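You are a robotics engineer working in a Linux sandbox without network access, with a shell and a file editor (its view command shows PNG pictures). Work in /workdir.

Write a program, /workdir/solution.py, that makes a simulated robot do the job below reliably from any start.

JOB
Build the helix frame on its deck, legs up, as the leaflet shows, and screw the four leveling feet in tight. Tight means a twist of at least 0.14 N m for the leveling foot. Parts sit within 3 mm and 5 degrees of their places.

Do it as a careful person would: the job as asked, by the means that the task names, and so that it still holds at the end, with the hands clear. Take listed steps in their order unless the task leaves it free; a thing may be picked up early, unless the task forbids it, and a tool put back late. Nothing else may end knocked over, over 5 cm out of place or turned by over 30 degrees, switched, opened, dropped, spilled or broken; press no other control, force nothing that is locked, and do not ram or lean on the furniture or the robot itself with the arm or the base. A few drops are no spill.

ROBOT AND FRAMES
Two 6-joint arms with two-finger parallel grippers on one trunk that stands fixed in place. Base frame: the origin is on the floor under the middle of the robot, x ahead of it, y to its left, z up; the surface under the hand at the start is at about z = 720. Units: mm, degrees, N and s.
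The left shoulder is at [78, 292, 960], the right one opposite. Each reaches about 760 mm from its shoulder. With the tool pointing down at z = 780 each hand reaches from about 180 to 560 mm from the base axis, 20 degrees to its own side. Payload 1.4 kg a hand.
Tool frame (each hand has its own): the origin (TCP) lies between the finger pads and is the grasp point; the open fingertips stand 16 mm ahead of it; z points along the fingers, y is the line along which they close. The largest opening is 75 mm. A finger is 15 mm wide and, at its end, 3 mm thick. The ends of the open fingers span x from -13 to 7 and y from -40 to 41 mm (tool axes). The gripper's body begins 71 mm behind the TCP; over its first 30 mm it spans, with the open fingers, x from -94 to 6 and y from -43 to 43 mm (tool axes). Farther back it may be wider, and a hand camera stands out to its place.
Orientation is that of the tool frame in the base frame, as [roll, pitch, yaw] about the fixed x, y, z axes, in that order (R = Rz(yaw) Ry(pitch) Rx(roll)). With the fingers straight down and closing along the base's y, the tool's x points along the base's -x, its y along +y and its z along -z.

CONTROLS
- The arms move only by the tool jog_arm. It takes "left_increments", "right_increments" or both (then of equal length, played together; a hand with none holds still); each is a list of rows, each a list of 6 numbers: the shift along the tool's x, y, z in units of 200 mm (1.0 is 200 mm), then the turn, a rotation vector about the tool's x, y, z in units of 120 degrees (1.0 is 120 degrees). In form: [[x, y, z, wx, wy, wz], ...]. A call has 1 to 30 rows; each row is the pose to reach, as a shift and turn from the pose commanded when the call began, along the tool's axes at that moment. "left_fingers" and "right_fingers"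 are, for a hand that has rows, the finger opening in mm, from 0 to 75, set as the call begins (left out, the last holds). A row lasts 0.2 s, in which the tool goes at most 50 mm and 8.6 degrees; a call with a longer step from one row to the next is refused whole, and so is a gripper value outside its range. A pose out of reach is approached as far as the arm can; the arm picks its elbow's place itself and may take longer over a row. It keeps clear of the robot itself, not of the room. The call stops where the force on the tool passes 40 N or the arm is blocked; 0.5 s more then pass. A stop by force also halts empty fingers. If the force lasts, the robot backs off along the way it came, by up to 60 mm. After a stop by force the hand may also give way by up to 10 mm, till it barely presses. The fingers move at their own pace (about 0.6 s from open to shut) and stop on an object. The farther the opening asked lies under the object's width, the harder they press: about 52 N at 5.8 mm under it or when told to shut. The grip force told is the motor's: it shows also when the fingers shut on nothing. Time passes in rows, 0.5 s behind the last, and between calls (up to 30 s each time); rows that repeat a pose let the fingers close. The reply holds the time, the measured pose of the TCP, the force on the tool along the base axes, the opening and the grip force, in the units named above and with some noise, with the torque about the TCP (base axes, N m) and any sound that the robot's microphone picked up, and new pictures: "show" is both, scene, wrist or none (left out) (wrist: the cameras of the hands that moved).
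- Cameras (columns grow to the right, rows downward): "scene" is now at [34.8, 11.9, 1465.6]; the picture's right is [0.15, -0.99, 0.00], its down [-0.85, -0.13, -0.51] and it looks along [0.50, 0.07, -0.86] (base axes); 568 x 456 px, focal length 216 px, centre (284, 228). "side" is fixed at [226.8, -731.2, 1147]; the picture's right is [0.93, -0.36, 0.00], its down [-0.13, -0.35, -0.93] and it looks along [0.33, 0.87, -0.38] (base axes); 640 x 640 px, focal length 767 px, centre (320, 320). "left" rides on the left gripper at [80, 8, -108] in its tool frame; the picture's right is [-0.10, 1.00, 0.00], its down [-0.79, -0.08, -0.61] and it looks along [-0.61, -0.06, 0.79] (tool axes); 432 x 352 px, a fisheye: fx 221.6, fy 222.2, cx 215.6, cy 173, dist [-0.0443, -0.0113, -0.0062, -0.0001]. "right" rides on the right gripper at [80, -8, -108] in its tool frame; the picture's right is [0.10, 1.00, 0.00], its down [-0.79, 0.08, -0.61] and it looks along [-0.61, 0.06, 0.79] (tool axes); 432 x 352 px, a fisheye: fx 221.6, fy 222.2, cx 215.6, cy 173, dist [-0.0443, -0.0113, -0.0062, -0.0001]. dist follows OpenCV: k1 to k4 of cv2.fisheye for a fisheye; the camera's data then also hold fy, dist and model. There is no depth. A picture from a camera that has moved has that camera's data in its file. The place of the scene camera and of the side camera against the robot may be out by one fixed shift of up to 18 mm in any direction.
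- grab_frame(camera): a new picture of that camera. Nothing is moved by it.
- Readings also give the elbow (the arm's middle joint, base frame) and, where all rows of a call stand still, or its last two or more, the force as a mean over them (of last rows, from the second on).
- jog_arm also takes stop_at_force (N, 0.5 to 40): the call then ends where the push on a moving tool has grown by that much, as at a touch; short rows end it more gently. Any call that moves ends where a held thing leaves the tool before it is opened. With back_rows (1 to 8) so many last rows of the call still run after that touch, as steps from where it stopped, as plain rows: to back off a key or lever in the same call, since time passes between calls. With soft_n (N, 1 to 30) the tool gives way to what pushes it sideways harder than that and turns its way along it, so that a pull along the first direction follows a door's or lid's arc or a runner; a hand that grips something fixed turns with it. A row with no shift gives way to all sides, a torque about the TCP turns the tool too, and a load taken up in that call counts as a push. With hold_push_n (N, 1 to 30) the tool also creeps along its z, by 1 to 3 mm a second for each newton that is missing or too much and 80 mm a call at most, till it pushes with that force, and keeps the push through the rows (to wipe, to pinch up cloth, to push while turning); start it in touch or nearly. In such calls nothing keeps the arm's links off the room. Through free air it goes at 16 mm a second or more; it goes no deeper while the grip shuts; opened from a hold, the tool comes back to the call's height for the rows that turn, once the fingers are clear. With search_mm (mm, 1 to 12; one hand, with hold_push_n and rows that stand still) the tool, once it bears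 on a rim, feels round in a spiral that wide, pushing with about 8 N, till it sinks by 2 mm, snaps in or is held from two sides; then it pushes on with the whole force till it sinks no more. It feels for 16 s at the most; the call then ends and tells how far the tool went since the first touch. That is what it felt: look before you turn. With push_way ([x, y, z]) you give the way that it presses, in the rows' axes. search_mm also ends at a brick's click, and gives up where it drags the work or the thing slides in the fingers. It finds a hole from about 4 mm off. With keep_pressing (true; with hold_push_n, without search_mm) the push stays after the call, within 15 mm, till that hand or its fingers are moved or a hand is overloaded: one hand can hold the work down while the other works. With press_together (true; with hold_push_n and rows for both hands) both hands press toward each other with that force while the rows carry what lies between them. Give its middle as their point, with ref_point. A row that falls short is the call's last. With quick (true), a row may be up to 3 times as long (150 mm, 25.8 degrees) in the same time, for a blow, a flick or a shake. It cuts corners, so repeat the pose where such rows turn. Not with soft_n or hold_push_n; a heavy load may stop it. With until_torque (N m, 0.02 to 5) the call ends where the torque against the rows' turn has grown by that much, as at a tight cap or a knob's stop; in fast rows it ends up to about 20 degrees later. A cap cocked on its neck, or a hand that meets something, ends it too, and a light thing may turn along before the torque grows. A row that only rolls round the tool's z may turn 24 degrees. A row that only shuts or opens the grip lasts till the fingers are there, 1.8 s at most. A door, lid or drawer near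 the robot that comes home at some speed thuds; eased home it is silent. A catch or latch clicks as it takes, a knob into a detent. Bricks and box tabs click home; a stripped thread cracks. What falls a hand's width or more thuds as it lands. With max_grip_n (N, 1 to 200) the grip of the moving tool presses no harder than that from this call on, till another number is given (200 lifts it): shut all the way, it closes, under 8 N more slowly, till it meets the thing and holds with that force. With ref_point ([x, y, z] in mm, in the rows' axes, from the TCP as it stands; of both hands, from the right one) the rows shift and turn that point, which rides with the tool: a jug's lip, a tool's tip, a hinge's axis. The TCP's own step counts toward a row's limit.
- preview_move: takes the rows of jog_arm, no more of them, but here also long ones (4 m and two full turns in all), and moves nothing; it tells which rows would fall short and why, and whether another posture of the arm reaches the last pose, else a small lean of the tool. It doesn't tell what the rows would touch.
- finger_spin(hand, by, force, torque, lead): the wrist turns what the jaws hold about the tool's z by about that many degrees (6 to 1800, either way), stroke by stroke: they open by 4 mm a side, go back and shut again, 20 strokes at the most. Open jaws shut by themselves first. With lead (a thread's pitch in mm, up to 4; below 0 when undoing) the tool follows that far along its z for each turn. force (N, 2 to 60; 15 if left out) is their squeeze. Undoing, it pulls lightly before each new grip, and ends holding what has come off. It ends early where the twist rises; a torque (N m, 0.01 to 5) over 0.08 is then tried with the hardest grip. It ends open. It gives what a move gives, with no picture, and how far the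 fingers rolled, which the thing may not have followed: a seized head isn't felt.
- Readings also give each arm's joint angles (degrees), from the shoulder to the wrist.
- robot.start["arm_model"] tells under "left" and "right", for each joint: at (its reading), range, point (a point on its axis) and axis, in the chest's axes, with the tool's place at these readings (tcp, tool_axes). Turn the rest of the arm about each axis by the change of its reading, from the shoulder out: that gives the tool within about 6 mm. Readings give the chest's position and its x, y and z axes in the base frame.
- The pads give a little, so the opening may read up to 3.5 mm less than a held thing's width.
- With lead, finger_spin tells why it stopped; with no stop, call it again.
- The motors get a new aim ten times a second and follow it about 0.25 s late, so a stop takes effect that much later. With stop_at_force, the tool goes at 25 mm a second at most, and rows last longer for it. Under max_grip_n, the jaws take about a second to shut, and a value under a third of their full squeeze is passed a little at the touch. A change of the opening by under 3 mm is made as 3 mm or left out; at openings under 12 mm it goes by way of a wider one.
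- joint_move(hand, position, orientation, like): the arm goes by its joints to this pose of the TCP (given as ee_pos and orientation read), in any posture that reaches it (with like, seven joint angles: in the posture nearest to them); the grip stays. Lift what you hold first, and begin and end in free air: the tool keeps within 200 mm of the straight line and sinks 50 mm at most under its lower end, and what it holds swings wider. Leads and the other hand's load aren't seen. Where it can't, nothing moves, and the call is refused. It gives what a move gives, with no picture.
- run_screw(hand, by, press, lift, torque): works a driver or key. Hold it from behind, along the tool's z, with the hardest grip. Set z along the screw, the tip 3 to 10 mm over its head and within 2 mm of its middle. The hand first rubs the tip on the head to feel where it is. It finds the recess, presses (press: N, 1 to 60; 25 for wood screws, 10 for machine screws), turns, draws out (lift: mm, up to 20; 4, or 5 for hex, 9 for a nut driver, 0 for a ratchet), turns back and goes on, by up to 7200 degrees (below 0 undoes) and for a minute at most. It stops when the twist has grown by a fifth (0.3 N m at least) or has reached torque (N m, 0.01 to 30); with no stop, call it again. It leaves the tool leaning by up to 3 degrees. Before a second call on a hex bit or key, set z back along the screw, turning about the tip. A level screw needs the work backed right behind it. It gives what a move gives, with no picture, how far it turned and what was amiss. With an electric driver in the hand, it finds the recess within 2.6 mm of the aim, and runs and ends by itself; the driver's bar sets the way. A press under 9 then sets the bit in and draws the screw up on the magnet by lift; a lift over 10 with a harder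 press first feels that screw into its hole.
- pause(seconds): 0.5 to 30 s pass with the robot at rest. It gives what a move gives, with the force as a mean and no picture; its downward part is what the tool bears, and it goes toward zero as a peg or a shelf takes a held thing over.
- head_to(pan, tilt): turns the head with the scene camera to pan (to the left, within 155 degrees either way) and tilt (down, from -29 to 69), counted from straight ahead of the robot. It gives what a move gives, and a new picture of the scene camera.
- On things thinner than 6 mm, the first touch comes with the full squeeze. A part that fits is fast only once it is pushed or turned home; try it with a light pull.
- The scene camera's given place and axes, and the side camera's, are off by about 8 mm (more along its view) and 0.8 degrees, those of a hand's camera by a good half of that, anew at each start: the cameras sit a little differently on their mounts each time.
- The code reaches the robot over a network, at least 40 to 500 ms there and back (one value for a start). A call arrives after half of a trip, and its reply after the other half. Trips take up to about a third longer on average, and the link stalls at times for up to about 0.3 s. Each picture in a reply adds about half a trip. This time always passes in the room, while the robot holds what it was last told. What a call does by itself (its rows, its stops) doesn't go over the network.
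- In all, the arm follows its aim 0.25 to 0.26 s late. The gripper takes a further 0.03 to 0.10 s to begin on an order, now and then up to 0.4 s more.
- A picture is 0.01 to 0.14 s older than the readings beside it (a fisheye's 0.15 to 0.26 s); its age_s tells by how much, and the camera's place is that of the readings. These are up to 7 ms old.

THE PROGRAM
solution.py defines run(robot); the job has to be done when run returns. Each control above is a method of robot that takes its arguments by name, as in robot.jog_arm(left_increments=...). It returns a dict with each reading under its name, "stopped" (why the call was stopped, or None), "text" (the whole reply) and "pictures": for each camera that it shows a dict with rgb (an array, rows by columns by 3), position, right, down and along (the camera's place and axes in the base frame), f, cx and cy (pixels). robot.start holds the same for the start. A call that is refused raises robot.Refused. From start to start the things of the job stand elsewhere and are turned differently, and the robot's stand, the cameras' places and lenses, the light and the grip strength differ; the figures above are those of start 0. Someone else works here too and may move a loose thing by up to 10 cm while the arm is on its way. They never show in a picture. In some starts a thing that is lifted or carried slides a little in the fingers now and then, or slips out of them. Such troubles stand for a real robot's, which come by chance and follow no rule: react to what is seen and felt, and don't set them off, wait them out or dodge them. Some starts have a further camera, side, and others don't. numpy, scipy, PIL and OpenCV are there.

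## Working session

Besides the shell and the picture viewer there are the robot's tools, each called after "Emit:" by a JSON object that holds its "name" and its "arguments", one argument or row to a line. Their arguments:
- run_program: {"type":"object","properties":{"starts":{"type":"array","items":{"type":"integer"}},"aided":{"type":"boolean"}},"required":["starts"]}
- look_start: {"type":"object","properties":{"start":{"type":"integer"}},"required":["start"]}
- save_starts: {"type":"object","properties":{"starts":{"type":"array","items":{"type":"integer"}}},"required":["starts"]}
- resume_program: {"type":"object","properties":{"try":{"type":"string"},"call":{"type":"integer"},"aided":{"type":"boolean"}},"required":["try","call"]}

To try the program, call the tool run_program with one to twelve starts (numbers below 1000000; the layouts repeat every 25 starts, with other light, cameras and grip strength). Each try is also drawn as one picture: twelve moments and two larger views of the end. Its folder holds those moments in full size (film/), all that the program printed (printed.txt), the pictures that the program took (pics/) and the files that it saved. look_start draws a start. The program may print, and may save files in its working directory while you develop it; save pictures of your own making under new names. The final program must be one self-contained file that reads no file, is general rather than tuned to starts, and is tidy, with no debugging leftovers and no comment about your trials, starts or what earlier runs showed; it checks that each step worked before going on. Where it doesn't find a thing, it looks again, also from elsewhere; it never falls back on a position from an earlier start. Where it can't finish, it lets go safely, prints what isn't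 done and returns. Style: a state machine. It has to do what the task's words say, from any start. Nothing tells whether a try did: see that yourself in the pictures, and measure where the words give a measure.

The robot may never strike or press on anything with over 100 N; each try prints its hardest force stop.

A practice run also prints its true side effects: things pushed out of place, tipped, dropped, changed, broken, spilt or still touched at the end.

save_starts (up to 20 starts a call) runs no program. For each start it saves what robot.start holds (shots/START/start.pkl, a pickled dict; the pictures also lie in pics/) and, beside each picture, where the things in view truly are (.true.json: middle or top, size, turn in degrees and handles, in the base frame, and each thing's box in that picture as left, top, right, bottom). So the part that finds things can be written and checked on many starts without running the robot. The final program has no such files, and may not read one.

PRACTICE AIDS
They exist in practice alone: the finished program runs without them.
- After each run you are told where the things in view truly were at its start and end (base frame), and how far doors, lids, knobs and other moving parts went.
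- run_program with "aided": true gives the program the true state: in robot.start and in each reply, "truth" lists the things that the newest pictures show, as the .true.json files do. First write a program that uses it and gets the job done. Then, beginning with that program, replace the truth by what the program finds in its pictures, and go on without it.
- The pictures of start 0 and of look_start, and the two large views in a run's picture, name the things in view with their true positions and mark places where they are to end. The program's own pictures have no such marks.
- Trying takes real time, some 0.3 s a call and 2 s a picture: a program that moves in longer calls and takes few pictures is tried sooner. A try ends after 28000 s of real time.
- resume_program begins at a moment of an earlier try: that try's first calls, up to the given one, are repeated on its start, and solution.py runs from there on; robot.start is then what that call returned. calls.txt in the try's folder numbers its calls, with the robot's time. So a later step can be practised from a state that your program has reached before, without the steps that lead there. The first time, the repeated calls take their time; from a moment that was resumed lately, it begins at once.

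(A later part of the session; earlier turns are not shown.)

```bash
cd /workdir/dev; cat src/90_job.py
```

```text
# ---------------------------------------------------------------- the job

IN_BERTH = {"long joist": (3, 0.6, 0.3, 0.5, 0.1, 0.3), "cross joist": (3, 0.6, 0.3, 0.5, 0.1, 0.3),
            "leg": (1.5, 1.5, 0.3, 1, 1, 1.5)}
IN_SEAT = {"long joist": (0.3, 0.3, 0.2, 0.3, 0.1, 0.1), "cross joist": (0.3, 0.3, 0.2, 0.3, 0.1, 0.1),
           "leg": (0.8, 0.8, 0.3, 0.6, 0.6, 1)}
ASTRAY = (3, 3, 6, 2, 2, 2)
ASKEW = (4.0, 30.0)  # the widest doubt of a foot's place and axis
HOME = {"long joist": 3.5, "cross joist": 8, "leg": 12, "foot": 2.6}  # the height over its seat below which a part is in
BEARINGS = {"long joist": [(-60, 0, -47), (60, 0, -47)], "cross joist": [(-105, 0, -40), (105, 0, -40)],
            "leg": [(0, 0, -LEG_HEIGHT)], "foot": [(0, 0, -HEAD / 2 - STUD)]}
PROBES = np.array([(x, y, 0) for x in np.arange(-5, 5.1, 0.5) for y in np.arange(-5, 5.1, 0.5)])
PATIENCE = 18  # setbacks with one part after which the job is given up


def ledges(name, seat):
    """The heights over its seat at which a part may catch on its way down, with the offset that gets it past each."""
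    outward = np.sign(KINDS[name].seats[seat][:3, 3]) * (1, 1, 0)
    if name == "long joist":
        return [(32, 3.5 * outward)] * bool(outward.any()) + [(7, 0 * outward)]
    if name == "cross joist":
        return [(40, 0.7 * outward), (32, 0.7 * outward), (20, 0 * outward)]
    if name == "leg":
        return [(40, -2.5 * outward), (32, 1.0 * outward)]
    return [(7, 0 * outward)]


def change(before, after):
    """The greater of the shift in mm and the turn in degrees between two poses."""
    return max(map(norm, gap(before, after).reshape(2, 3)))


class Setback(Exception):
    """Something went wrong; the job goes on with the given state."""

    def __init__(self, trouble, state):
        super().__init__(trouble)
        self.state = state


class Job:
    """A state machine: each state is a method that returns the next one, or raises a Setback."""

    def __init__(self, robot):
        self.robot, self.world = robot, World(robot.start)
        self.planner = Planner(self.world)
        self.arms = {hand: Arm(robot, self.world, hand) for hand in HANDS}
        self.part = self.route = self.turner = None
        self.eyes = []  # the hands whose cameras are on the work
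        self.blanks = []  # spots at which something only looked like a missing part
        self.tries = self.pulls = 0
        self.world.items = [
            Item("deck", DECK, "deck", np.eye(4)), Item("rack", JOIST_RACK, "joist rack", np.eye(4)),
            Item("rack", LEG_RACK, "leg rack", np.eye(4)), *(Item("leg", LEG, "leg rack", berth) for berth in LEG_BERTHS),
            *(Item(name, KINDS[name].shape, "joist rack", berth) for name, berth in JOIST_BERTHS),
            *(Item("foot", FOOT, "leg rack", shift(0, 60, 15), lost=True) for _ in POCKETS)]

    def run(self):
        state, ends, rng = self.begin, iter((self.give_up, self.finish)), np.random.default_rng(0)
        while state:
            try:
                state = state()
            except Exception as trouble:
                print(trouble)
                self.tries += 1
                self.planner.whim = rng.normal(size=3) * min(self.tries - 1, 5)
                state = getattr(trouble, "state", self.recover) if self.tries < PATIENCE else next(ends, self.report)

    # ------------------------------------------------------------ moving and holding

    def travel(self, hand, goal, opening=None, show=False):
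        arm = self.arms[hand]
        stops = [stop + arm.droop for stop in self.planner.way(hand, goal, opening or arm.opening)[0]]
        stopped = arm.play([*np.repeat(stops, 2, axis=0), stops[-1]], fingers=opening, show=show)["stopped"]
        self.check_grip(hand)
        if stopped or abs(arm.aim - arm.angles).max() > 7:
            raise Setback(f"the {hand} arm was held up on its way", self.recover)
        if not arm.sure:
            arm.jump(stops[-1])

    def park(self, hand, *rivals):
        """Takes a hand aside, to where it leaves room for the other hand, also at the poses rivals."""
        goal = self.planner.haven(hand, [self.world.tool(other(hand)), *rivals])
        if change(self.arms[hand].tool, goal) > 30:
            self.travel(hand, goal)

    def approach(self, hand, goal, opening=None):
        self.park(other(hand), goal)
        self.travel(hand, goal, opening, True)
        self.eyes = [hand]

    def clasp(self, hand, grasp):
        """Shuts the fingers on the part, and tells whether they hold it."""
        arm, part, kind = self.arms[hand], self.part, KINDS[self.part.kind]
        arm.grip(0, max_grip_n=45 if part.kind == "foot" else 200)
        if not (-3.5 < arm.opening - kind.widths[grasp] < 2.5 if kind.widths[grasp] else arm.opening > 5):
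            return False
        self.world.attach(part, hand)
        off = inv(kind.grasps[grasp]) @ inv(part.pose)
        part.pose = inv(kind.grasps[grasp] @ twist(np.r_[off[:3, 3], rotvec(off[:3, :3])] * (1, 0, 1, 0, 1, 0)))
        part.seat, part.width, part.failures = None, arm.opening, collections.Counter()
        return True

    def check_grip(self, hand):
        part = self.world.held(hand)
        if part and abs(self.arms[hand].opening - part.width) > 3.5:
            self.lose(part)
            raise Setback(f"the {part.kind} has slipped out of the fingers", self.recover)

    def leave(self, part):
        """Notes that a part now lies loose where it is thought to be."""
        place = self.world.pose(part)
        self.world.attach(part, min(BASES, key=lambda base: norm(gap(self.world.frame(base), place)[:3])))
        part.seat, part.shunned, part.failures = None, 0.0, collections.Counter()

    def lose(self, part):
        self.leave(part)
        part.lost, part.searches, part.astray, part.shape = True, 0, True, part.shape.astray

    def put(self, pose):
        """Lowers the held part to a pose, lets go and draws back."""
        part = self.part
        arm = self.arms[part.parent]
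        arm.settle(pose @ inv(part.pose), 4)
        arm.grip(part.width + 14)
        self.leave(part)
        arm.slide(shift(z=KINDS[part.kind].lift) @ arm.tool)

    def leg_in(self, seat):
        return next(leg for leg in self.world.parts("leg") if leg.seat == seat)

    def seat_pose(self, part, place):
        """Where a part is to be, in the deck's frame."""
        pose = KINDS[part.kind].places[place] @ part.like
        if part.kind == "foot":
            pose[:2, 3] = self.leg_in(place).pose[:2, 3]
        return pose

    def misfit(self, part, seat):
        """How far the points on which a part bears are from their places, along the deck's axes."""
        pose = inv(self.world.frame("deck")) @ self.world.pose(part)
        return carry(pose, BEARINGS[part.kind]) - carry(self.seat_pose(part, seat), BEARINGS[part.kind])

    def is_seated(self, part):
        return part.seat is not None and (part.kind == "foot" or abs(self.misfit(part, part.seat)).max() < 4)

    # ------------------------------------------------------------ looking

    def view(self, camera):
        pictures = (self.arms[camera].reply.pop("pictures", None) if camera in HANDS else None) or {}
        return self.world.view({"pictures": pictures} if camera in pictures else self.robot.grab_frame(camera=camera), camera)

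    def look(self, hands, free=None, wide=False):
        """Fits what these hands' cameras show; failing that, more widely and in new pictures."""
        fit, arm = self.world.measure([self.view(hand) for hand in hands], free, wide), self.arms[hands[0]]
        if not fit.sound:
            arm.play([arm.aim], show=True)
            fit = self.world.measure([self.view(hand) for hand in hands], free, True)
        return self.world.accept(fit)

    def look_at(self, point, far, views=(), hand=None):
        """Looks at a point from another side than these views do."""
        hand = hand or HANDS[int(point[1] < 60)]
        earlier = lengthen(np.array([-EZ, *(view.pose[:3, 3] - point for view in views)]))

        def favour(sights):
            return 0.25 * np.degrees(np.arccos((sights @ earlier.T).max(1).clip(0.77, 1)))

        self.park(other(hand))
        goal = self.planner.vantage(hand, *self.planner.outlooks(hand, point, far, favour, [self.world.tool(other(hand))]))
        self.approach(hand, self.arms[hand].tool if goal is None else goal, None if self.world.held(hand) else 75)
        return self.look([hand], wide=True)

    def watch(self):
        """Has the free hand look from the side at the part that the other is about to lower."""
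        hand = other(self.part.parent)
        goal = self.planner.vantage(hand, *self.planner.side_views(self.part, self.world.tool(self.part.parent)))
        if goal is not None:
            self.travel(hand, goal, 75, True)
            self.eyes += [hand] * bool(self.look([hand], wide=True).sound)

    def refit(self, part, tight, loose, starts=()):
        """Looks at a part, and takes it to be off by more than tight only where that fits clearly better."""
        world, views, before = self.world, [self.view(hand) for hand in self.eyes], part.pose
        fit = world.measure(views, {part: tight})
        for count, part.pose in enumerate([before, *starts]):
            if not fit.sound or fit.share[part] < 0.6 or count == 0 and len(views) > 1:
                rival = world.measure(views, {part: loose}, True)
                if rival.sound and (not fit.sound or rival.amount[part] > 1.04 * fit.amount[part] + 4):
                    fit = rival
        part.pose = before
        return world.accept(fit)

    def move(self, part, pose):
        """Gives a part a new pose. A foot keeps its turn about its own axis, and is noted if it stands in a leg."""
        world = self.world
        if part.kind == "foot" and part.parent not in HANDS:
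            offs = carry(inv(world.frame("deck")), pose[:3, 3]) - np.array(KINDS["foot"].seats)[:, :3, 3] + 2.5 * EZ
            part.seat = next((seat for seat in world.free_seats("foot") if abs(offs[seat]).max() < 7 and pose[2, 2] > 0.9), None)
            if part.seat is not None:
                part.parent, part.target, part.pose = "deck", part.seat, shift(z=offs[part.seat, 2] - 2.5) @ self.seat_pose(part, part.seat)
                return
        if part.kind == "foot":
            pose = rigid(aligned(world.pose(part), pose[:3, 2])[:3, :3], pose[:3, 3])
        part.pose = inv(world.frame(part.parent)) @ pose

    def refit_foot(self, foot, views, *doubts):
        """Fits a foot with each of these doubts of place and axis, and tells whether it is there."""
        best, bar, pinched = None, 0.55, self.world.frame(foot.parent)[:3, 1] * (foot.parent == views[0].camera)
        for spread, swing in doubts:
            pose, score = fit_known_foot(views, self.world.pose(foot), spread, swing, pinched * (swing < 20))
            best, bar = pose if score > bar else best, max(bar, score + 0.1)
        if best is not None:
            self.move(foot, best)
        return best is not None

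    def sight(self, part):
        """Looks at a part that stands or lies free, and tells whether it is still there."""
        if part.kind == "foot":
            fit = self.look(self.eyes)
        else:
            fit = self.refit(part, (IN_BERTH if part.seat is None else IN_SEAT)[part.kind], ASTRAY)
        if not fit.sound:
            raise Setback("things are not where they were", self.survey)
        if part.kind == "foot":
            return self.refit_foot(part, fit.views, (1.0, 1.0), (2.5, 3.0 * len(fit.views)), *[ASKEW] * (part.seat is not None))
        return fit.share[part] > 0.45

    def check_hold(self, thorough):
        """Measures how the part lies in the fingers, the more widely the more thorough (0 to 2).

        Returns the fit, and whether the part was seen.
        """
        part = self.part
        if part.kind == "foot":
            fit = self.look(self.eyes, {self.leg_in(self.route.stop): IN_SEAT["leg"]})
            if thorough > 1:  # begin with the foot square between the pads
                part.pose = aligned(shift(y=-part.pose[1, 3]) @ part.pose, unit(part.pose[:3, 2] * (1, 0, 1)))
            doubts = (1.0, 2.5), (4.0, 12.0 if part.parent in self.eyes else 3.0), ASKEW
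            return fit, self.refit_foot(part, fit.views, *doubts[:1 + thorough])
        across = abs(part.pose[1, :3])
        slid = np.r_[(0.4 if part.kind == "leg" else 1, 0.4, 0.8) * (1 - across), 0.5 * across]
        if thorough:
            fit = self.refit(part, 0.25 + slid, 0.25 + 8 * slid, [turn(y=pivot) @ part.pose for pivot in (12, -12, 25, -25)])
        else:
            fit = self.look(self.eyes, {part: 0.25 + slid})
        return fit, fit.share[part] > 0.4

    def check_work(self, thorough):
        """Measures how the part lies in the fingers, and where the deck is."""
        if not self.check_hold(thorough)[0].sound:
            raise Setback("the deck is not where it was", self.survey)

    def merit(self, part, pose, views):
        """How well a part would fit these views if it had this pose."""
        own, part.pose = part.pose, pose
        fit = self.world.measure(views, {part: np.full(6, 0.5)})
        part.pose = own
        return fit.share[part] * fit.amount[part]

    def check_way_up(self):
        """Turns the held part over in the model if it fits the pictures clearly better so."""
        part, views = self.part, [self.view(hand) for hand in self.eyes]
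        overturned, shape, part.shape = part.pose @ part.shape.overturn, part.shape, part.shape.astray
        if self.merit(part, overturned, views) > 1.05 * self.merit(part, part.pose, views) + 3:
            part.pose = overturned
        part.shape = shape

    def sweep(self, centre, radius):
        """Views that show each spot of the table round a point from several sides."""
        relief, spots = self.planner.relief(), self.planner.table(20)
        spots = spots - relief.above(spots)[:, None] * EZ
        spots = spots[(np.linalg.norm((spots - centre)[:, :2], axis=1) < radius) & (spots[:, 2] < TABLE + 60) & (spots[:, 0] < 720)]
        nearness = np.exp(-distance.cdist(spots, spots, "sqeuclidean") / 2 / 70 ** 2)
        wanted, views = np.full(len(spots), 3), []
        while len(views) < radius / 40 and wanted.sum() > 0.15 * len(spots):
            at = (nearness @ wanted ** 2).argmax()
            views += self.look_at(spots[at] + 12 * EZ, 270, views).views
            view, eye = views[-1], views[-1].pose[:3, 3]
            seen = view.clear(view.pixels(spots), view.open) & relief.shows(eye, spots) & (np.linalg.norm(spots - eye, axis=1) < 380)
            wanted = np.maximum(wanted - (seen | (nearness[at] > 0.7)), 0)
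        return views

    def examine(self, part, pose, earlier=()):
        """Takes three close looks, and tells whether the part lies near this pose."""
        views, middle, relief = [], carry(pose, part.shape.middle), self.planner.relief([part])
< truncated lines 287-432 >
... self.screw if name == "foot" else self.tick
        begun = [part for part in known if part.target in seats
                 and (name != "foot" or part.parent in HANDS or world.pose(part)[2, 3] > TABLE + LEG_HEIGHT)]
        route = None
        if begun:
            route = self.planner.next_route(begun[:1], [begun[0].target])
        elif known and all(part.searches > (1 if name == "foot" else 3) for part in missing):
            route = self.planner.next_route(known, seats)
        if route:
            self.route, self.part, route.part.target = route, route.part, route.seat
            return self.carry_on if route.part.parent in HANDS else self.take
        if any(part.searches < 5 for part in missing):
            self.part = missing[0]
            return self.search
        for part in known:
            part.sure = False
        self.tries += 4
        raise Setback(f"no {name} can be taken", self.survey)

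    def take(self):
        world, route, part = self.world, self.route, self.part
        arm, kind = self.arms[route.hand], KINDS[part.kind]

        def goal():
            return world.pose(part) @ kind.grasps[route.grasp]

        planned = goal()
        self.approach(arm.hand, shift(z=kind.lift) @ planned, kind.openings[route.grasp])
        if not self.sight(part) or change(planned, goal()) > 9:
            raise self.miss(f"the {part.kind} lies otherwise than thought")
        arm.settle(goal(), show=True)
        self.look(self.eyes, {} if part.kind == "foot" else {part: np.array(IN_BERTH[part.kind]) / 2})
        off = norm(gap(arm.tool, goal())[:3])
        if off > 1.8 and arm.reach(goal(), 2.5, 2) > 4.5 or not self.clasp(arm.hand, route.grasp):
            arm.grip(kind.openings[route.grasp])
            arm.slide(shift(z=kind.lift) @ arm.tool)
            raise self.miss(f"the fingers missed the {part.kind}")
        arm.slide(shift(z=kind.lift) @ arm.tool, 6)
        self.check_grip(arm.hand)
        return self.carry_on if route.stop is None else self.choose

    def miss(self, trouble):
        """The setback of a failed take: the part is to be looked at again, and taken in another way."""
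        part, grasps = self.part, KINDS[self.part.kind].grasps
        unlike = np.linalg.norm((grasps - grasps[self.route.grasp]) * (2, 2, 2, 0.04), axis=(1, 2))
        part.sure, part.shunned = False, part.shunned + 6 * np.exp(-unlike ** 2 / 2)
        return Setback(trouble, self.choose)

    def carry_on(self):
        return self.lay_down if self.route.stop is None else self.hand_over if self.route.passed else self.bring

    def lay_down(self):
        """Lays the held part down in an open spot."""
        part, pose = self.part, self.planner.clearing(self.part)
        self.approach(part.parent, shift(z=KINDS[part.kind].lift) @ pose @ inv(part.pose))
        self.look(self.eyes)
        self.put(pose)
        part.sure, part.astray, part.shape = False, True, part.shape.astray
        return self.choose

    def hand_over(self):
        """Passes the held part to the other hand."""
        world, part, kind = self.world, self.part, KINDS[self.part.kind]
        giver, taker = self.arms[part.parent], self.arms[other(part.parent)]
        meeting, grasp = self.planner.meeting(part, self.route.stop)
        part.failures[True] += 1
        if meeting is None:
            raise Setback(f"the {part.kind} can't be handed over", self.choose)

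        def goal(back):
            return world.pose(part) @ kind.grasps[grasp] @ shift(z=-back)

        def break_off(trouble):
            taker.slide(taker.tool @ shift(z=-STAND_OFF - carry(inv(goal(0)), taker.tool[:3, 3])[2]))
            self.check_grip(giver.hand)
            return Setback(trouble, self.choose)

        self.park(taker.hand, meeting)
        self.travel(giver.hand, meeting)
        giver.settle(meeting)
        self.check_grip(giver.hand)
        planned, opening = goal(0), kind.openings[grasp] + 6
        self.travel(taker.hand, goal(STAND_OFF), opening, True)
        self.eyes = [taker.hand] + [giver.hand] * (part.kind != "foot")
        for back, doubt in ((28, 2.5), (0, 1.0)):
            world.loosen((taker.hand, "play"), doubt * np.array([1, 1, 1, 0.2, 0.2, 0.2]))
            if not self.check_hold(1)[1] or change(planned, goal(0)) > 20 or world.room(taker.hand, goal(0)) < 0:
                raise break_off(f"the other hand doesn't see the {part.kind} where it should be")
            taker.reach(goal(back), 2.5, 2, show=back > 0)
        if not self.clasp(taker.hand, grasp):
            taker.grip(opening)
            raise break_off(f"the other hand missed the {part.kind}")
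        giver.grip(giver.opening + PARTING + 1)
        giver.slide(giver.tool @ shift(z=-STAND_OFF))
        self.check_grip(taker.hand)
        self.park(giver.hand)
        return self.choose

    def bring(self):
        """Carries the part to just over its stop, and measures how it lies in the fingers."""
        part, kind, stop = self.part, KINDS[self.part.kind], self.route.stop
        part.astray, part.shape = False, kind.shape
        part.like, before = self.planner.like_turn(part, stop), part.pose
        self.approach(part.parent, self.over_seat(np.zeros(3), kind.lift))
        self.watch()
        self.check_work(2)
        if part.searches and part.kind != "foot":
            self.check_way_up()
        if change(before, part.pose) > 6:
            raise Setback(f"the {part.kind} lies otherwise in the fingers than thought", self.choose)
        if stop < len(kind.seats):
            return self.seat
        self.put(shift(z=-1.5) @ self.world.frame("deck") @ self.seat_pose(part, stop))
        return self.choose

    def seat(self):
        """Lowers the part, feeling its way past each ledge on which it may catch."""
        part = self.part
        arm, steps = self.arms[part.parent], ledges(part.kind, self.route.stop)
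        arm.reach(self.over_seat(steps[0][1], steps[0][0] + 10), 2.5, 2, show=True)
        self.check_work(0)
        home = all(self.pass_ledge(level, offset) for level, offset in steps)
        if home:
            self.shake(arm.line(self.over_seat(np.zeros(3), -6), 2.5))
        self.world.loosen("deck", (1.5, 1.5, 0.4))
        self.check_hold(part.kind == "foot")
        if home and self.height() < HOME[part.kind] or part.kind == "foot" and self.has_caught():
            return self.let_go
        arm.slide(shift(z=KINDS[part.kind].lift - self.height()) @ arm.tool, 4)
        self.check_grip(arm.hand)
        part.failures[False] += 1
        raise Setback(f"the {part.kind} didn't go home", self.choose)

    def has_caught(self):
        """Lifts the held foot a little. If its leg comes along, the foot is in it, and both are set down again."""
        arm, leg = self.arms[self.part.parent], self.leg_in(self.route.stop)
        start = arm.tool
        arm.slide(shift(z=16) @ start, 4, show=True)
        rest, views = leg.pose, [self.view(hand) for hand in self.eyes]
        low, high = (self.merit(leg, pose, views) for pose in (rest, shift(z=gap(start, arm.tool)[2]) @ rest))
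        if high > low + 3:
            self.shake(arm.line(shift(z=-4) @ start, 2.5))
        return high > low + 3

    def over_seat(self, offset, height, yaw=0.0):
        """The tool's pose at which the held part is this far beside and above its stop."""
        place = shift(*offset + height * EZ) @ self.seat_pose(self.part, self.route.stop) @ turn(z=yaw)
        return self.world.frame("deck") @ place @ inv(self.part.pose)

    def height(self):
        return self.misfit(self.part, self.route.stop)[:, 2].max()

    def shake(self, poses):
        arm = self.arms[self.part.parent]
        poses = poses + poses[-1:] * (len(poses) % 2)
        arm.play(arm.shaken(poses + poses[-1:], [1.6] * len(poses) + [0]))
        self.check_grip(arm.hand)

    def pass_ledge(self, level, offset):
        """Goes down past a ledge: straight, then rubbing in a spiral or hopping to where the opening is likeliest."""
        part, seat = self.part, self.route.stop
        arm = self.arms[part.parent]
        if self.height() > level + 12:
            arm.reach(self.over_seat(offset, level + 9), 2.5, 2, show=True)
            self.look([arm.hand])
        if self.height() > level - 4:
            self.shake([self.over_seat(offset, h) for h in np.arange(min(self.height(), level + 5), level - 8.1, -1.1)])
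        chances = np.exp(-(PROBES ** 2).sum(1) / 6)
        aim = bias = np.zeros(3)
        for attempt in range(8):
            top = self.height()
            if top < level - 3.5:
                return True
            if attempt % 3 == 0 and part.kind != "foot":
                turns = zip(np.linspace(2, 5, 23), np.arange(23) * 0.8 + attempt)
                self.shake([self.over_seat(offset + radius * np.array([math.cos(a), math.sin(a), 0]), top - 3.5, 0.6 * math.sin(2.3 * a))
                            for radius, a in turns] + [self.over_seat(offset, h) for h in np.linspace(top - 4, level - 8, 5)])
                continue
            landed = self.misfit(part, seat).mean(0) * (1, 1, 0) - offset
            chances = chances * (1 - 0.7 * np.exp(-((PROBES - landed) ** 2).sum(1) / 2.5))
            bias, aim = np.clip(bias + 0.3 * (aim - landed), -3, 3), PROBES[chances.argmax()]
            arm.settle(self.over_seat(offset + aim + bias, top + 5), show=attempt % 3 == 1)
            if attempt % 3 == 1:
                self.world.loosen("deck", (1.5, 1.5, 0.4))
                self.check_work(0)
            self.shake([self.over_seat(offset + aim + bias, h) for h in np.arange(top + 4, level - 7.1, -1.1)])
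        return self.height() < level - 3.5

    def let_go(self):
        """Opens the fingers, draws back and checks that the part stands in its seat."""
        part, kind, seat = self.part, KINDS[self.part.kind], self.route.stop
        arm = self.arms[part.parent]
        arm.relax()
        arm.grip(part.width + 16)
        self.leave(part)
        part.parent, part.pose, part.seat, part.sure = "deck", self.seat_pose(part, seat), seat, False
        arm.slide(shift(z=kind.lift) @ arm.tool, show=True)
        self.world.loosen("deck", (1, 1, 0.3))
        part.sure = self.sight(part) and self.is_seated(part)
        return self.choose

    def tick(self):
        part = self.part
        if part.kind.endswith("joist"):
            part.pose = self.seat_pose(part, part.seat)
        part.done, self.tries, self.planner.whim = True, 0, np.zeros(3)
        print(f"{part.kind} {part.seat + 1} is in place")
        return self.choose

    # ------------------------------------------------------------ screwing

    def screw(self):
        """Brings a hand over a foot that stands in its leg."""
        foot = self.part
        foot.pose = self.seat_pose(foot, foot.seat)
        hand, tilt, yaws = self.planner.stroke(foot)
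        if hand is None:
            raise Setback("no hand can turn the foot", self.survey)
        self.turner = Turner(self.arms[hand], foot, self.leg_in(foot.seat), tilt, yaws)
        self.approach(hand, self.turner.tool(40), 50)
        if not self.look(self.eyes, {self.turner.leg: IN_SEAT["leg"]}).sound:
            raise Setback("the deck is not where it was", self.survey)
        self.arms[hand].settle(self.turner.tool(6))
        return self.spin

    def regrip(self, yaw, force):
        turner, arm = self.turner, self.turner.arm
        turner.go_back(yaw)
        self.world.loosen("deck", (1, 1, 0.3))
        self.look(self.eyes, {turner.leg: np.array(IN_SEAT["leg"]) / 2})
        if norm(gap(arm.tool, turner.tool())[:3]) > 2:
            arm.reach(turner.tool(), 2.5, 3)
        arm.grip(0, max_grip_n=force)
        self.wind(0)

    def wind(self, by):
        turner = self.turner
        if by:
            turner.turn(by)
        if not turner.grips:
            turner.release()
            turner.arm.slide(shift(z=45) @ turner.arm.tool)
            self.world.loosen("deck", (4, 4, 1))
            turner.foot.sure = False
            raise Setback("the fingers are off the foot", self.choose)

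    def spin(self):
        """One stroke with a light grip, which slips when the foot is snug; near the thread's end in small steps."""
        turner, foot, snug = self.turner, self.part, False
        if foot.turned > 2.5 * TURNS:
            raise Setback("the foot doesn't get tight", self.give_up)
        self.regrip(turner.yaws[0], 15)
        while turner.yaw > turner.yaws[-1] + 6 and not snug:
            by = min(np.clip(TURNS - 100 - foot.turned, 12, 120), turner.yaw - turner.yaws[-1])
            self.wind(by)
            snug = turner.strain > 0.11 + 0.003 * turner.tilt
            turner.idling += [turner.twist] * bool(not snug and foot.turned < TURNS - 60)
        turner.release()
        return self.tighten if snug or foot.turned > TURNS + 60 else self.spin

    def tighten(self):
        """Turns on with a hard grip, in steps that the wrist's give takes up, till the twist is ample."""
        turner, foot, felt = self.turner, self.part, 0.0
        self.regrip(turner.yaws[len(turner.yaws) // 4], 55)
        last, floor = max(turner.yaw - 40, turner.yaws[-1]), 0.15 + 0.002 * turner.tilt
        while turner.yaw > last and felt < 0.45:
            self.wind(2.5)
            felt = felt + turner.strain - floor if turner.strain > floor else 0.0
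        turner.release()
        if felt < 0.45:
            return self.spin
        turner.arm.slide(shift(z=45) @ turner.arm.tool, show=True)
        foot.pose = shift(z=-THREAD) @ self.seat_pose(foot, foot.seat)
        self.world.loosen("deck", (3, 3, 1))
        if not (self.sight(foot) and foot.turned > TURNS - 150):
            if not self.examine(foot, self.world.pose(foot)):
                foot.sure = False
                raise Setback("the foot is not in its leg", self.choose)
            if self.misfit(foot, foot.seat)[0, 2] > 2.0 - THREAD:
                raise Setback("the foot is stiff, but not down", self.screw)
        return self.tick

    # ------------------------------------------------------------ mishaps and the end

    def recover(self):
        """Lifts the hands clear and looks everything over again."""
        for hand, arm in self.arms.items():
            if arm.tool[2, 3] < 930:
                arm.slide(shift(z=50) @ arm.tool, fingers=None if self.world.held(hand) else max(arm.opening, 30))
        return self.survey

    def give_up(self):
        if any(self.world.held(hand) for hand in HANDS):
            self.lay_down()
        return self.finish

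    def finish(self):
        for hand in HANDS:
            self.park(hand)
        return self.report

    def report(self):
        undone = ", ".join(f"{len(seats)} x {name}" for name in KINDS if (seats := self.world.free_seats(name)))
        print(f"not done: {undone}" if undone else "the frame is built and its feet are tight")


def run(robot):
    Job(robot).run()
```

```bash
cd /workdir/dev; sed -n 285,435p src/90_job.py
```

```text
        """Takes three close looks, and tells whether the part lies near this pose."""
        views, middle, relief = [], carry(pose, part.shape.middle), self.planner.relief([part])
        for _ in range(3):
            views += self.look_at(middle, 170 if part.kind == "foot" else 240, views).views
        if part.kind == "foot":
            pose, score = fit_lying_foot(views, relief, middle, (10, 5, 2.5)) if part.astray else fit_known_foot(views, pose, 3.0, 8.0)
        elif part.astray:
            pose, score = find_wood(self.world, part, [*views, *earlier], relief, middle, 40, [pose])[0]
        else:
            pose, score, _ = fit_wood(self.world, part, views, pose, ASTRAY)
        there = score > (POSSIBLE if part.kind == "foot" and part.seat is not None else LIKELY)
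        if there:
            self.move(part, pose)
        return there

    def find(self, name):
        """Looks over the table, more widely each time, round where a missing part was last thought to be."""
        world = self.world
        missing = [part for part in world.parts(name) if part.lost]
        first = min(missing, key=lambda part: part.searches)
        centre, radius = carry(world.pose(first), first.shape.skin.mean(0)), min(190 + 80 * first.searches, 430)
        for part in missing:
            part.searches += norm(gap(world.pose(part), world.pose(first))[:3]) < 100
        views, relief, doubtful = self.sweep(centre, radius), self.planner.relief(), 0
        if name == "foot":
            found = find_feet(views, relief, centre, radius, [world.pose(leg)[:3, 3] + HEAD * EZ for leg in world.parts("leg") if leg.done])
        else:
            found = find_wood(world, first, views, relief, centre, radius)
        seen = [carry(world.pose(part), part.shape.middle) for part in world.parts(name) if not part.lost]
        for pose, score in found:
            spot = carry(pose, first.shape.middle)
            if not missing or score < POSSIBLE or doubtful > 3 or any(norm(spot - rival) < 22 for rival in seen + self.blanks * bool(score < LIKELY)):
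                continue
            part = min(missing, key=lambda part: norm(gap(world.pose(part), pose)[:3]))
            seen.append(spot)
            if score > SURE and self.part is None:
                self.move(part, pose)
            elif not self.examine(part, pose, views):
                self.blanks, doubtful = self.blanks + [spot], doubtful + 1
                continue
            part.lost, part.sure = False, True
            missing.remove(part)

    # ------------------------------------------------------------ finding things

    def begin(self):
        """Takes each hand to its park, and finds its fingers in its camera's picture."""
        for hand, arm in self.arms.items():
            arm.jump(self.world.readings(hand, PARKS[hand] @ turn(*3 * self.planner.whim)))
            arm.grip(75, show=True)
            if not self.world.fit_mount(self.view(hand)):
                raise Setback(f"the {hand} camera doesn't show its fingers", self.begin)
        return self.survey

    def survey(self):
        """Finds the deck and both racks, first from the head and then from each hand."""
        world, planner = self.world, self.planner
        for hand in HANDS:
            self.park(hand)
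        view = self.view("scene")
        for base in BASES:
            items = [item for item in world.items if item.parent == base and not item.lost and item.kind != "foot"]
            pose, score = locate(view, base, items)
            if score < 0.3 and planner.edge is None:
                raise Setback(f"the {base} is not in sight", self.turn_head)
            if base == "deck" and abs(wrap(yaw_of(pose) - yaw_of(world.frame(base)))) > 90:
                pose = pose @ turn(z=180)
            world.place(base, pose if score > 0.3 else world.frame(base), (14, 14, 2))
        world.accept(world.measure([view]))
        if planner.edge is None:
            planner.edge = table_edge(view, world.frame("deck"))
        planner.fences = fences(world.frame("deck"), world.frame("joist rack")) if not self.pulls else planner.fences
        for hand, base, offset in (("left", "deck", (-40, 110, 20)), ("left", "joist rack", (-40, -60, 40)),
                                   ("right", "deck", (-40, -130, 20))):
            if not self.look_at(world.frame(base)[:3, 3] + offset, 300, hand=hand).sound:
                raise Setback(f"the {hand} hand doesn't see the {base} where the head does", self.turn_head)
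        return self.draw_deck if self.part else self.take_stock

    def turn_head(self):
        pan, tilt = self.robot.start["head pan, tilt"]
        side = (-1) ** int(self.tries)
        self.world.read(self.robot.head_to(pan=pan + 12 * side, tilt=min(tilt + 5 * side, 68)))
        return self.survey

    def take_stock(self):
        if any(foot.lost for foot in self.world.parts("foot")):
            self.find("foot")
        for foot in self.world.parts("foot"):
            foot.sure = False  # it gets a close look when its turn has come
        return self.draw_deck

    def search(self):
        self.find(self.part.kind)
        return self.choose

    def study(self):
        """Makes sure of a part whose pose is in doubt."""
        part = self.part
        part.sure = self.examine(part, self.world.pose(part))
        if not part.sure:
            self.lose(part)
            raise Setback(f"the {part.kind} is not where it was", self.choose)
        return self.choose

    # ------------------------------------------------------------ building

    def draw_deck(self):
        """Pulls the deck by one of its brackets to where the arms reach all of it."""
        world, planner = self.world, self.planner
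        way = planner.pull()
        hand, grasp = planner.handle(way)
        if hand is None or norm(way) < 25 + 10 * self.pulls or self.pulls > 2:
            return self.choose
        arm, beyond = self.arms[hand], way + np.clip(way / 2, -5, 5)
        self.approach(hand, shift(z=50) @ world.frame("deck") @ grasp, 28)
        if not self.look([hand], wide=True).sound:
            raise Setback("the deck is not where it was", self.survey)
        self.pulls += 1
        arm.settle(world.frame("deck") @ grasp)
        arm.grip(0, max_grip_n=200)
        if abs(arm.opening - JOIST_WIDTH) < 3:
            start, hold = arm.tool, inv(arm.tool) @ world.frame("deck")
            lever = (start[:3, 3] - world.frame("deck")[:3, 3])[1]
            aside = shift(y=beyond[1]) @ start
            line = arm.line(aside, 4) + arm.line(nudge(start, np.r_[beyond, 0, 0, -0.022 * lever]), 5, aside)
            arm.play(arm.shaken(line, 1.0))
            arm.relax()
            world.place("deck", arm.tool @ hold, (5, 5, 1.5))
        arm.grip(28)
        arm.slide(shift(z=70) @ arm.tool, show=True)
        if not self.look([hand], wide=True).sound:
            raise Setback("the deck is not where it was pulled to", self.survey)
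        return self.draw_deck

    def choose(self):
        """Decides what comes next, in the leaflet's order."""
        world = self.world
        self.tries += 0.25
        name = next((name for name in KINDS if world.free_seats(name)), None)
        if name is None or self.tries > PATIENCE:
            return self.give_up if name else self.finish
        parts, seats = [part for part in world.parts(name) if not part.done], world.free_seats(name)
        missing, known = [part for part in parts if part.lost], [part for part in parts if not part.lost]
        for self.part in known:
            if not self.part.sure:
                return self.study
            if self.is_seated(self.part) and self.part.seat == self.part.target:
                return self.screw if name == "foot" else self.tick
        begun = [part for part in known if part.target in seats
                 and (name != "foot" or part.parent in HANDS or world.pose(part)[2, 3] > TABLE + LEG_HEIGHT)]
        route = None
```

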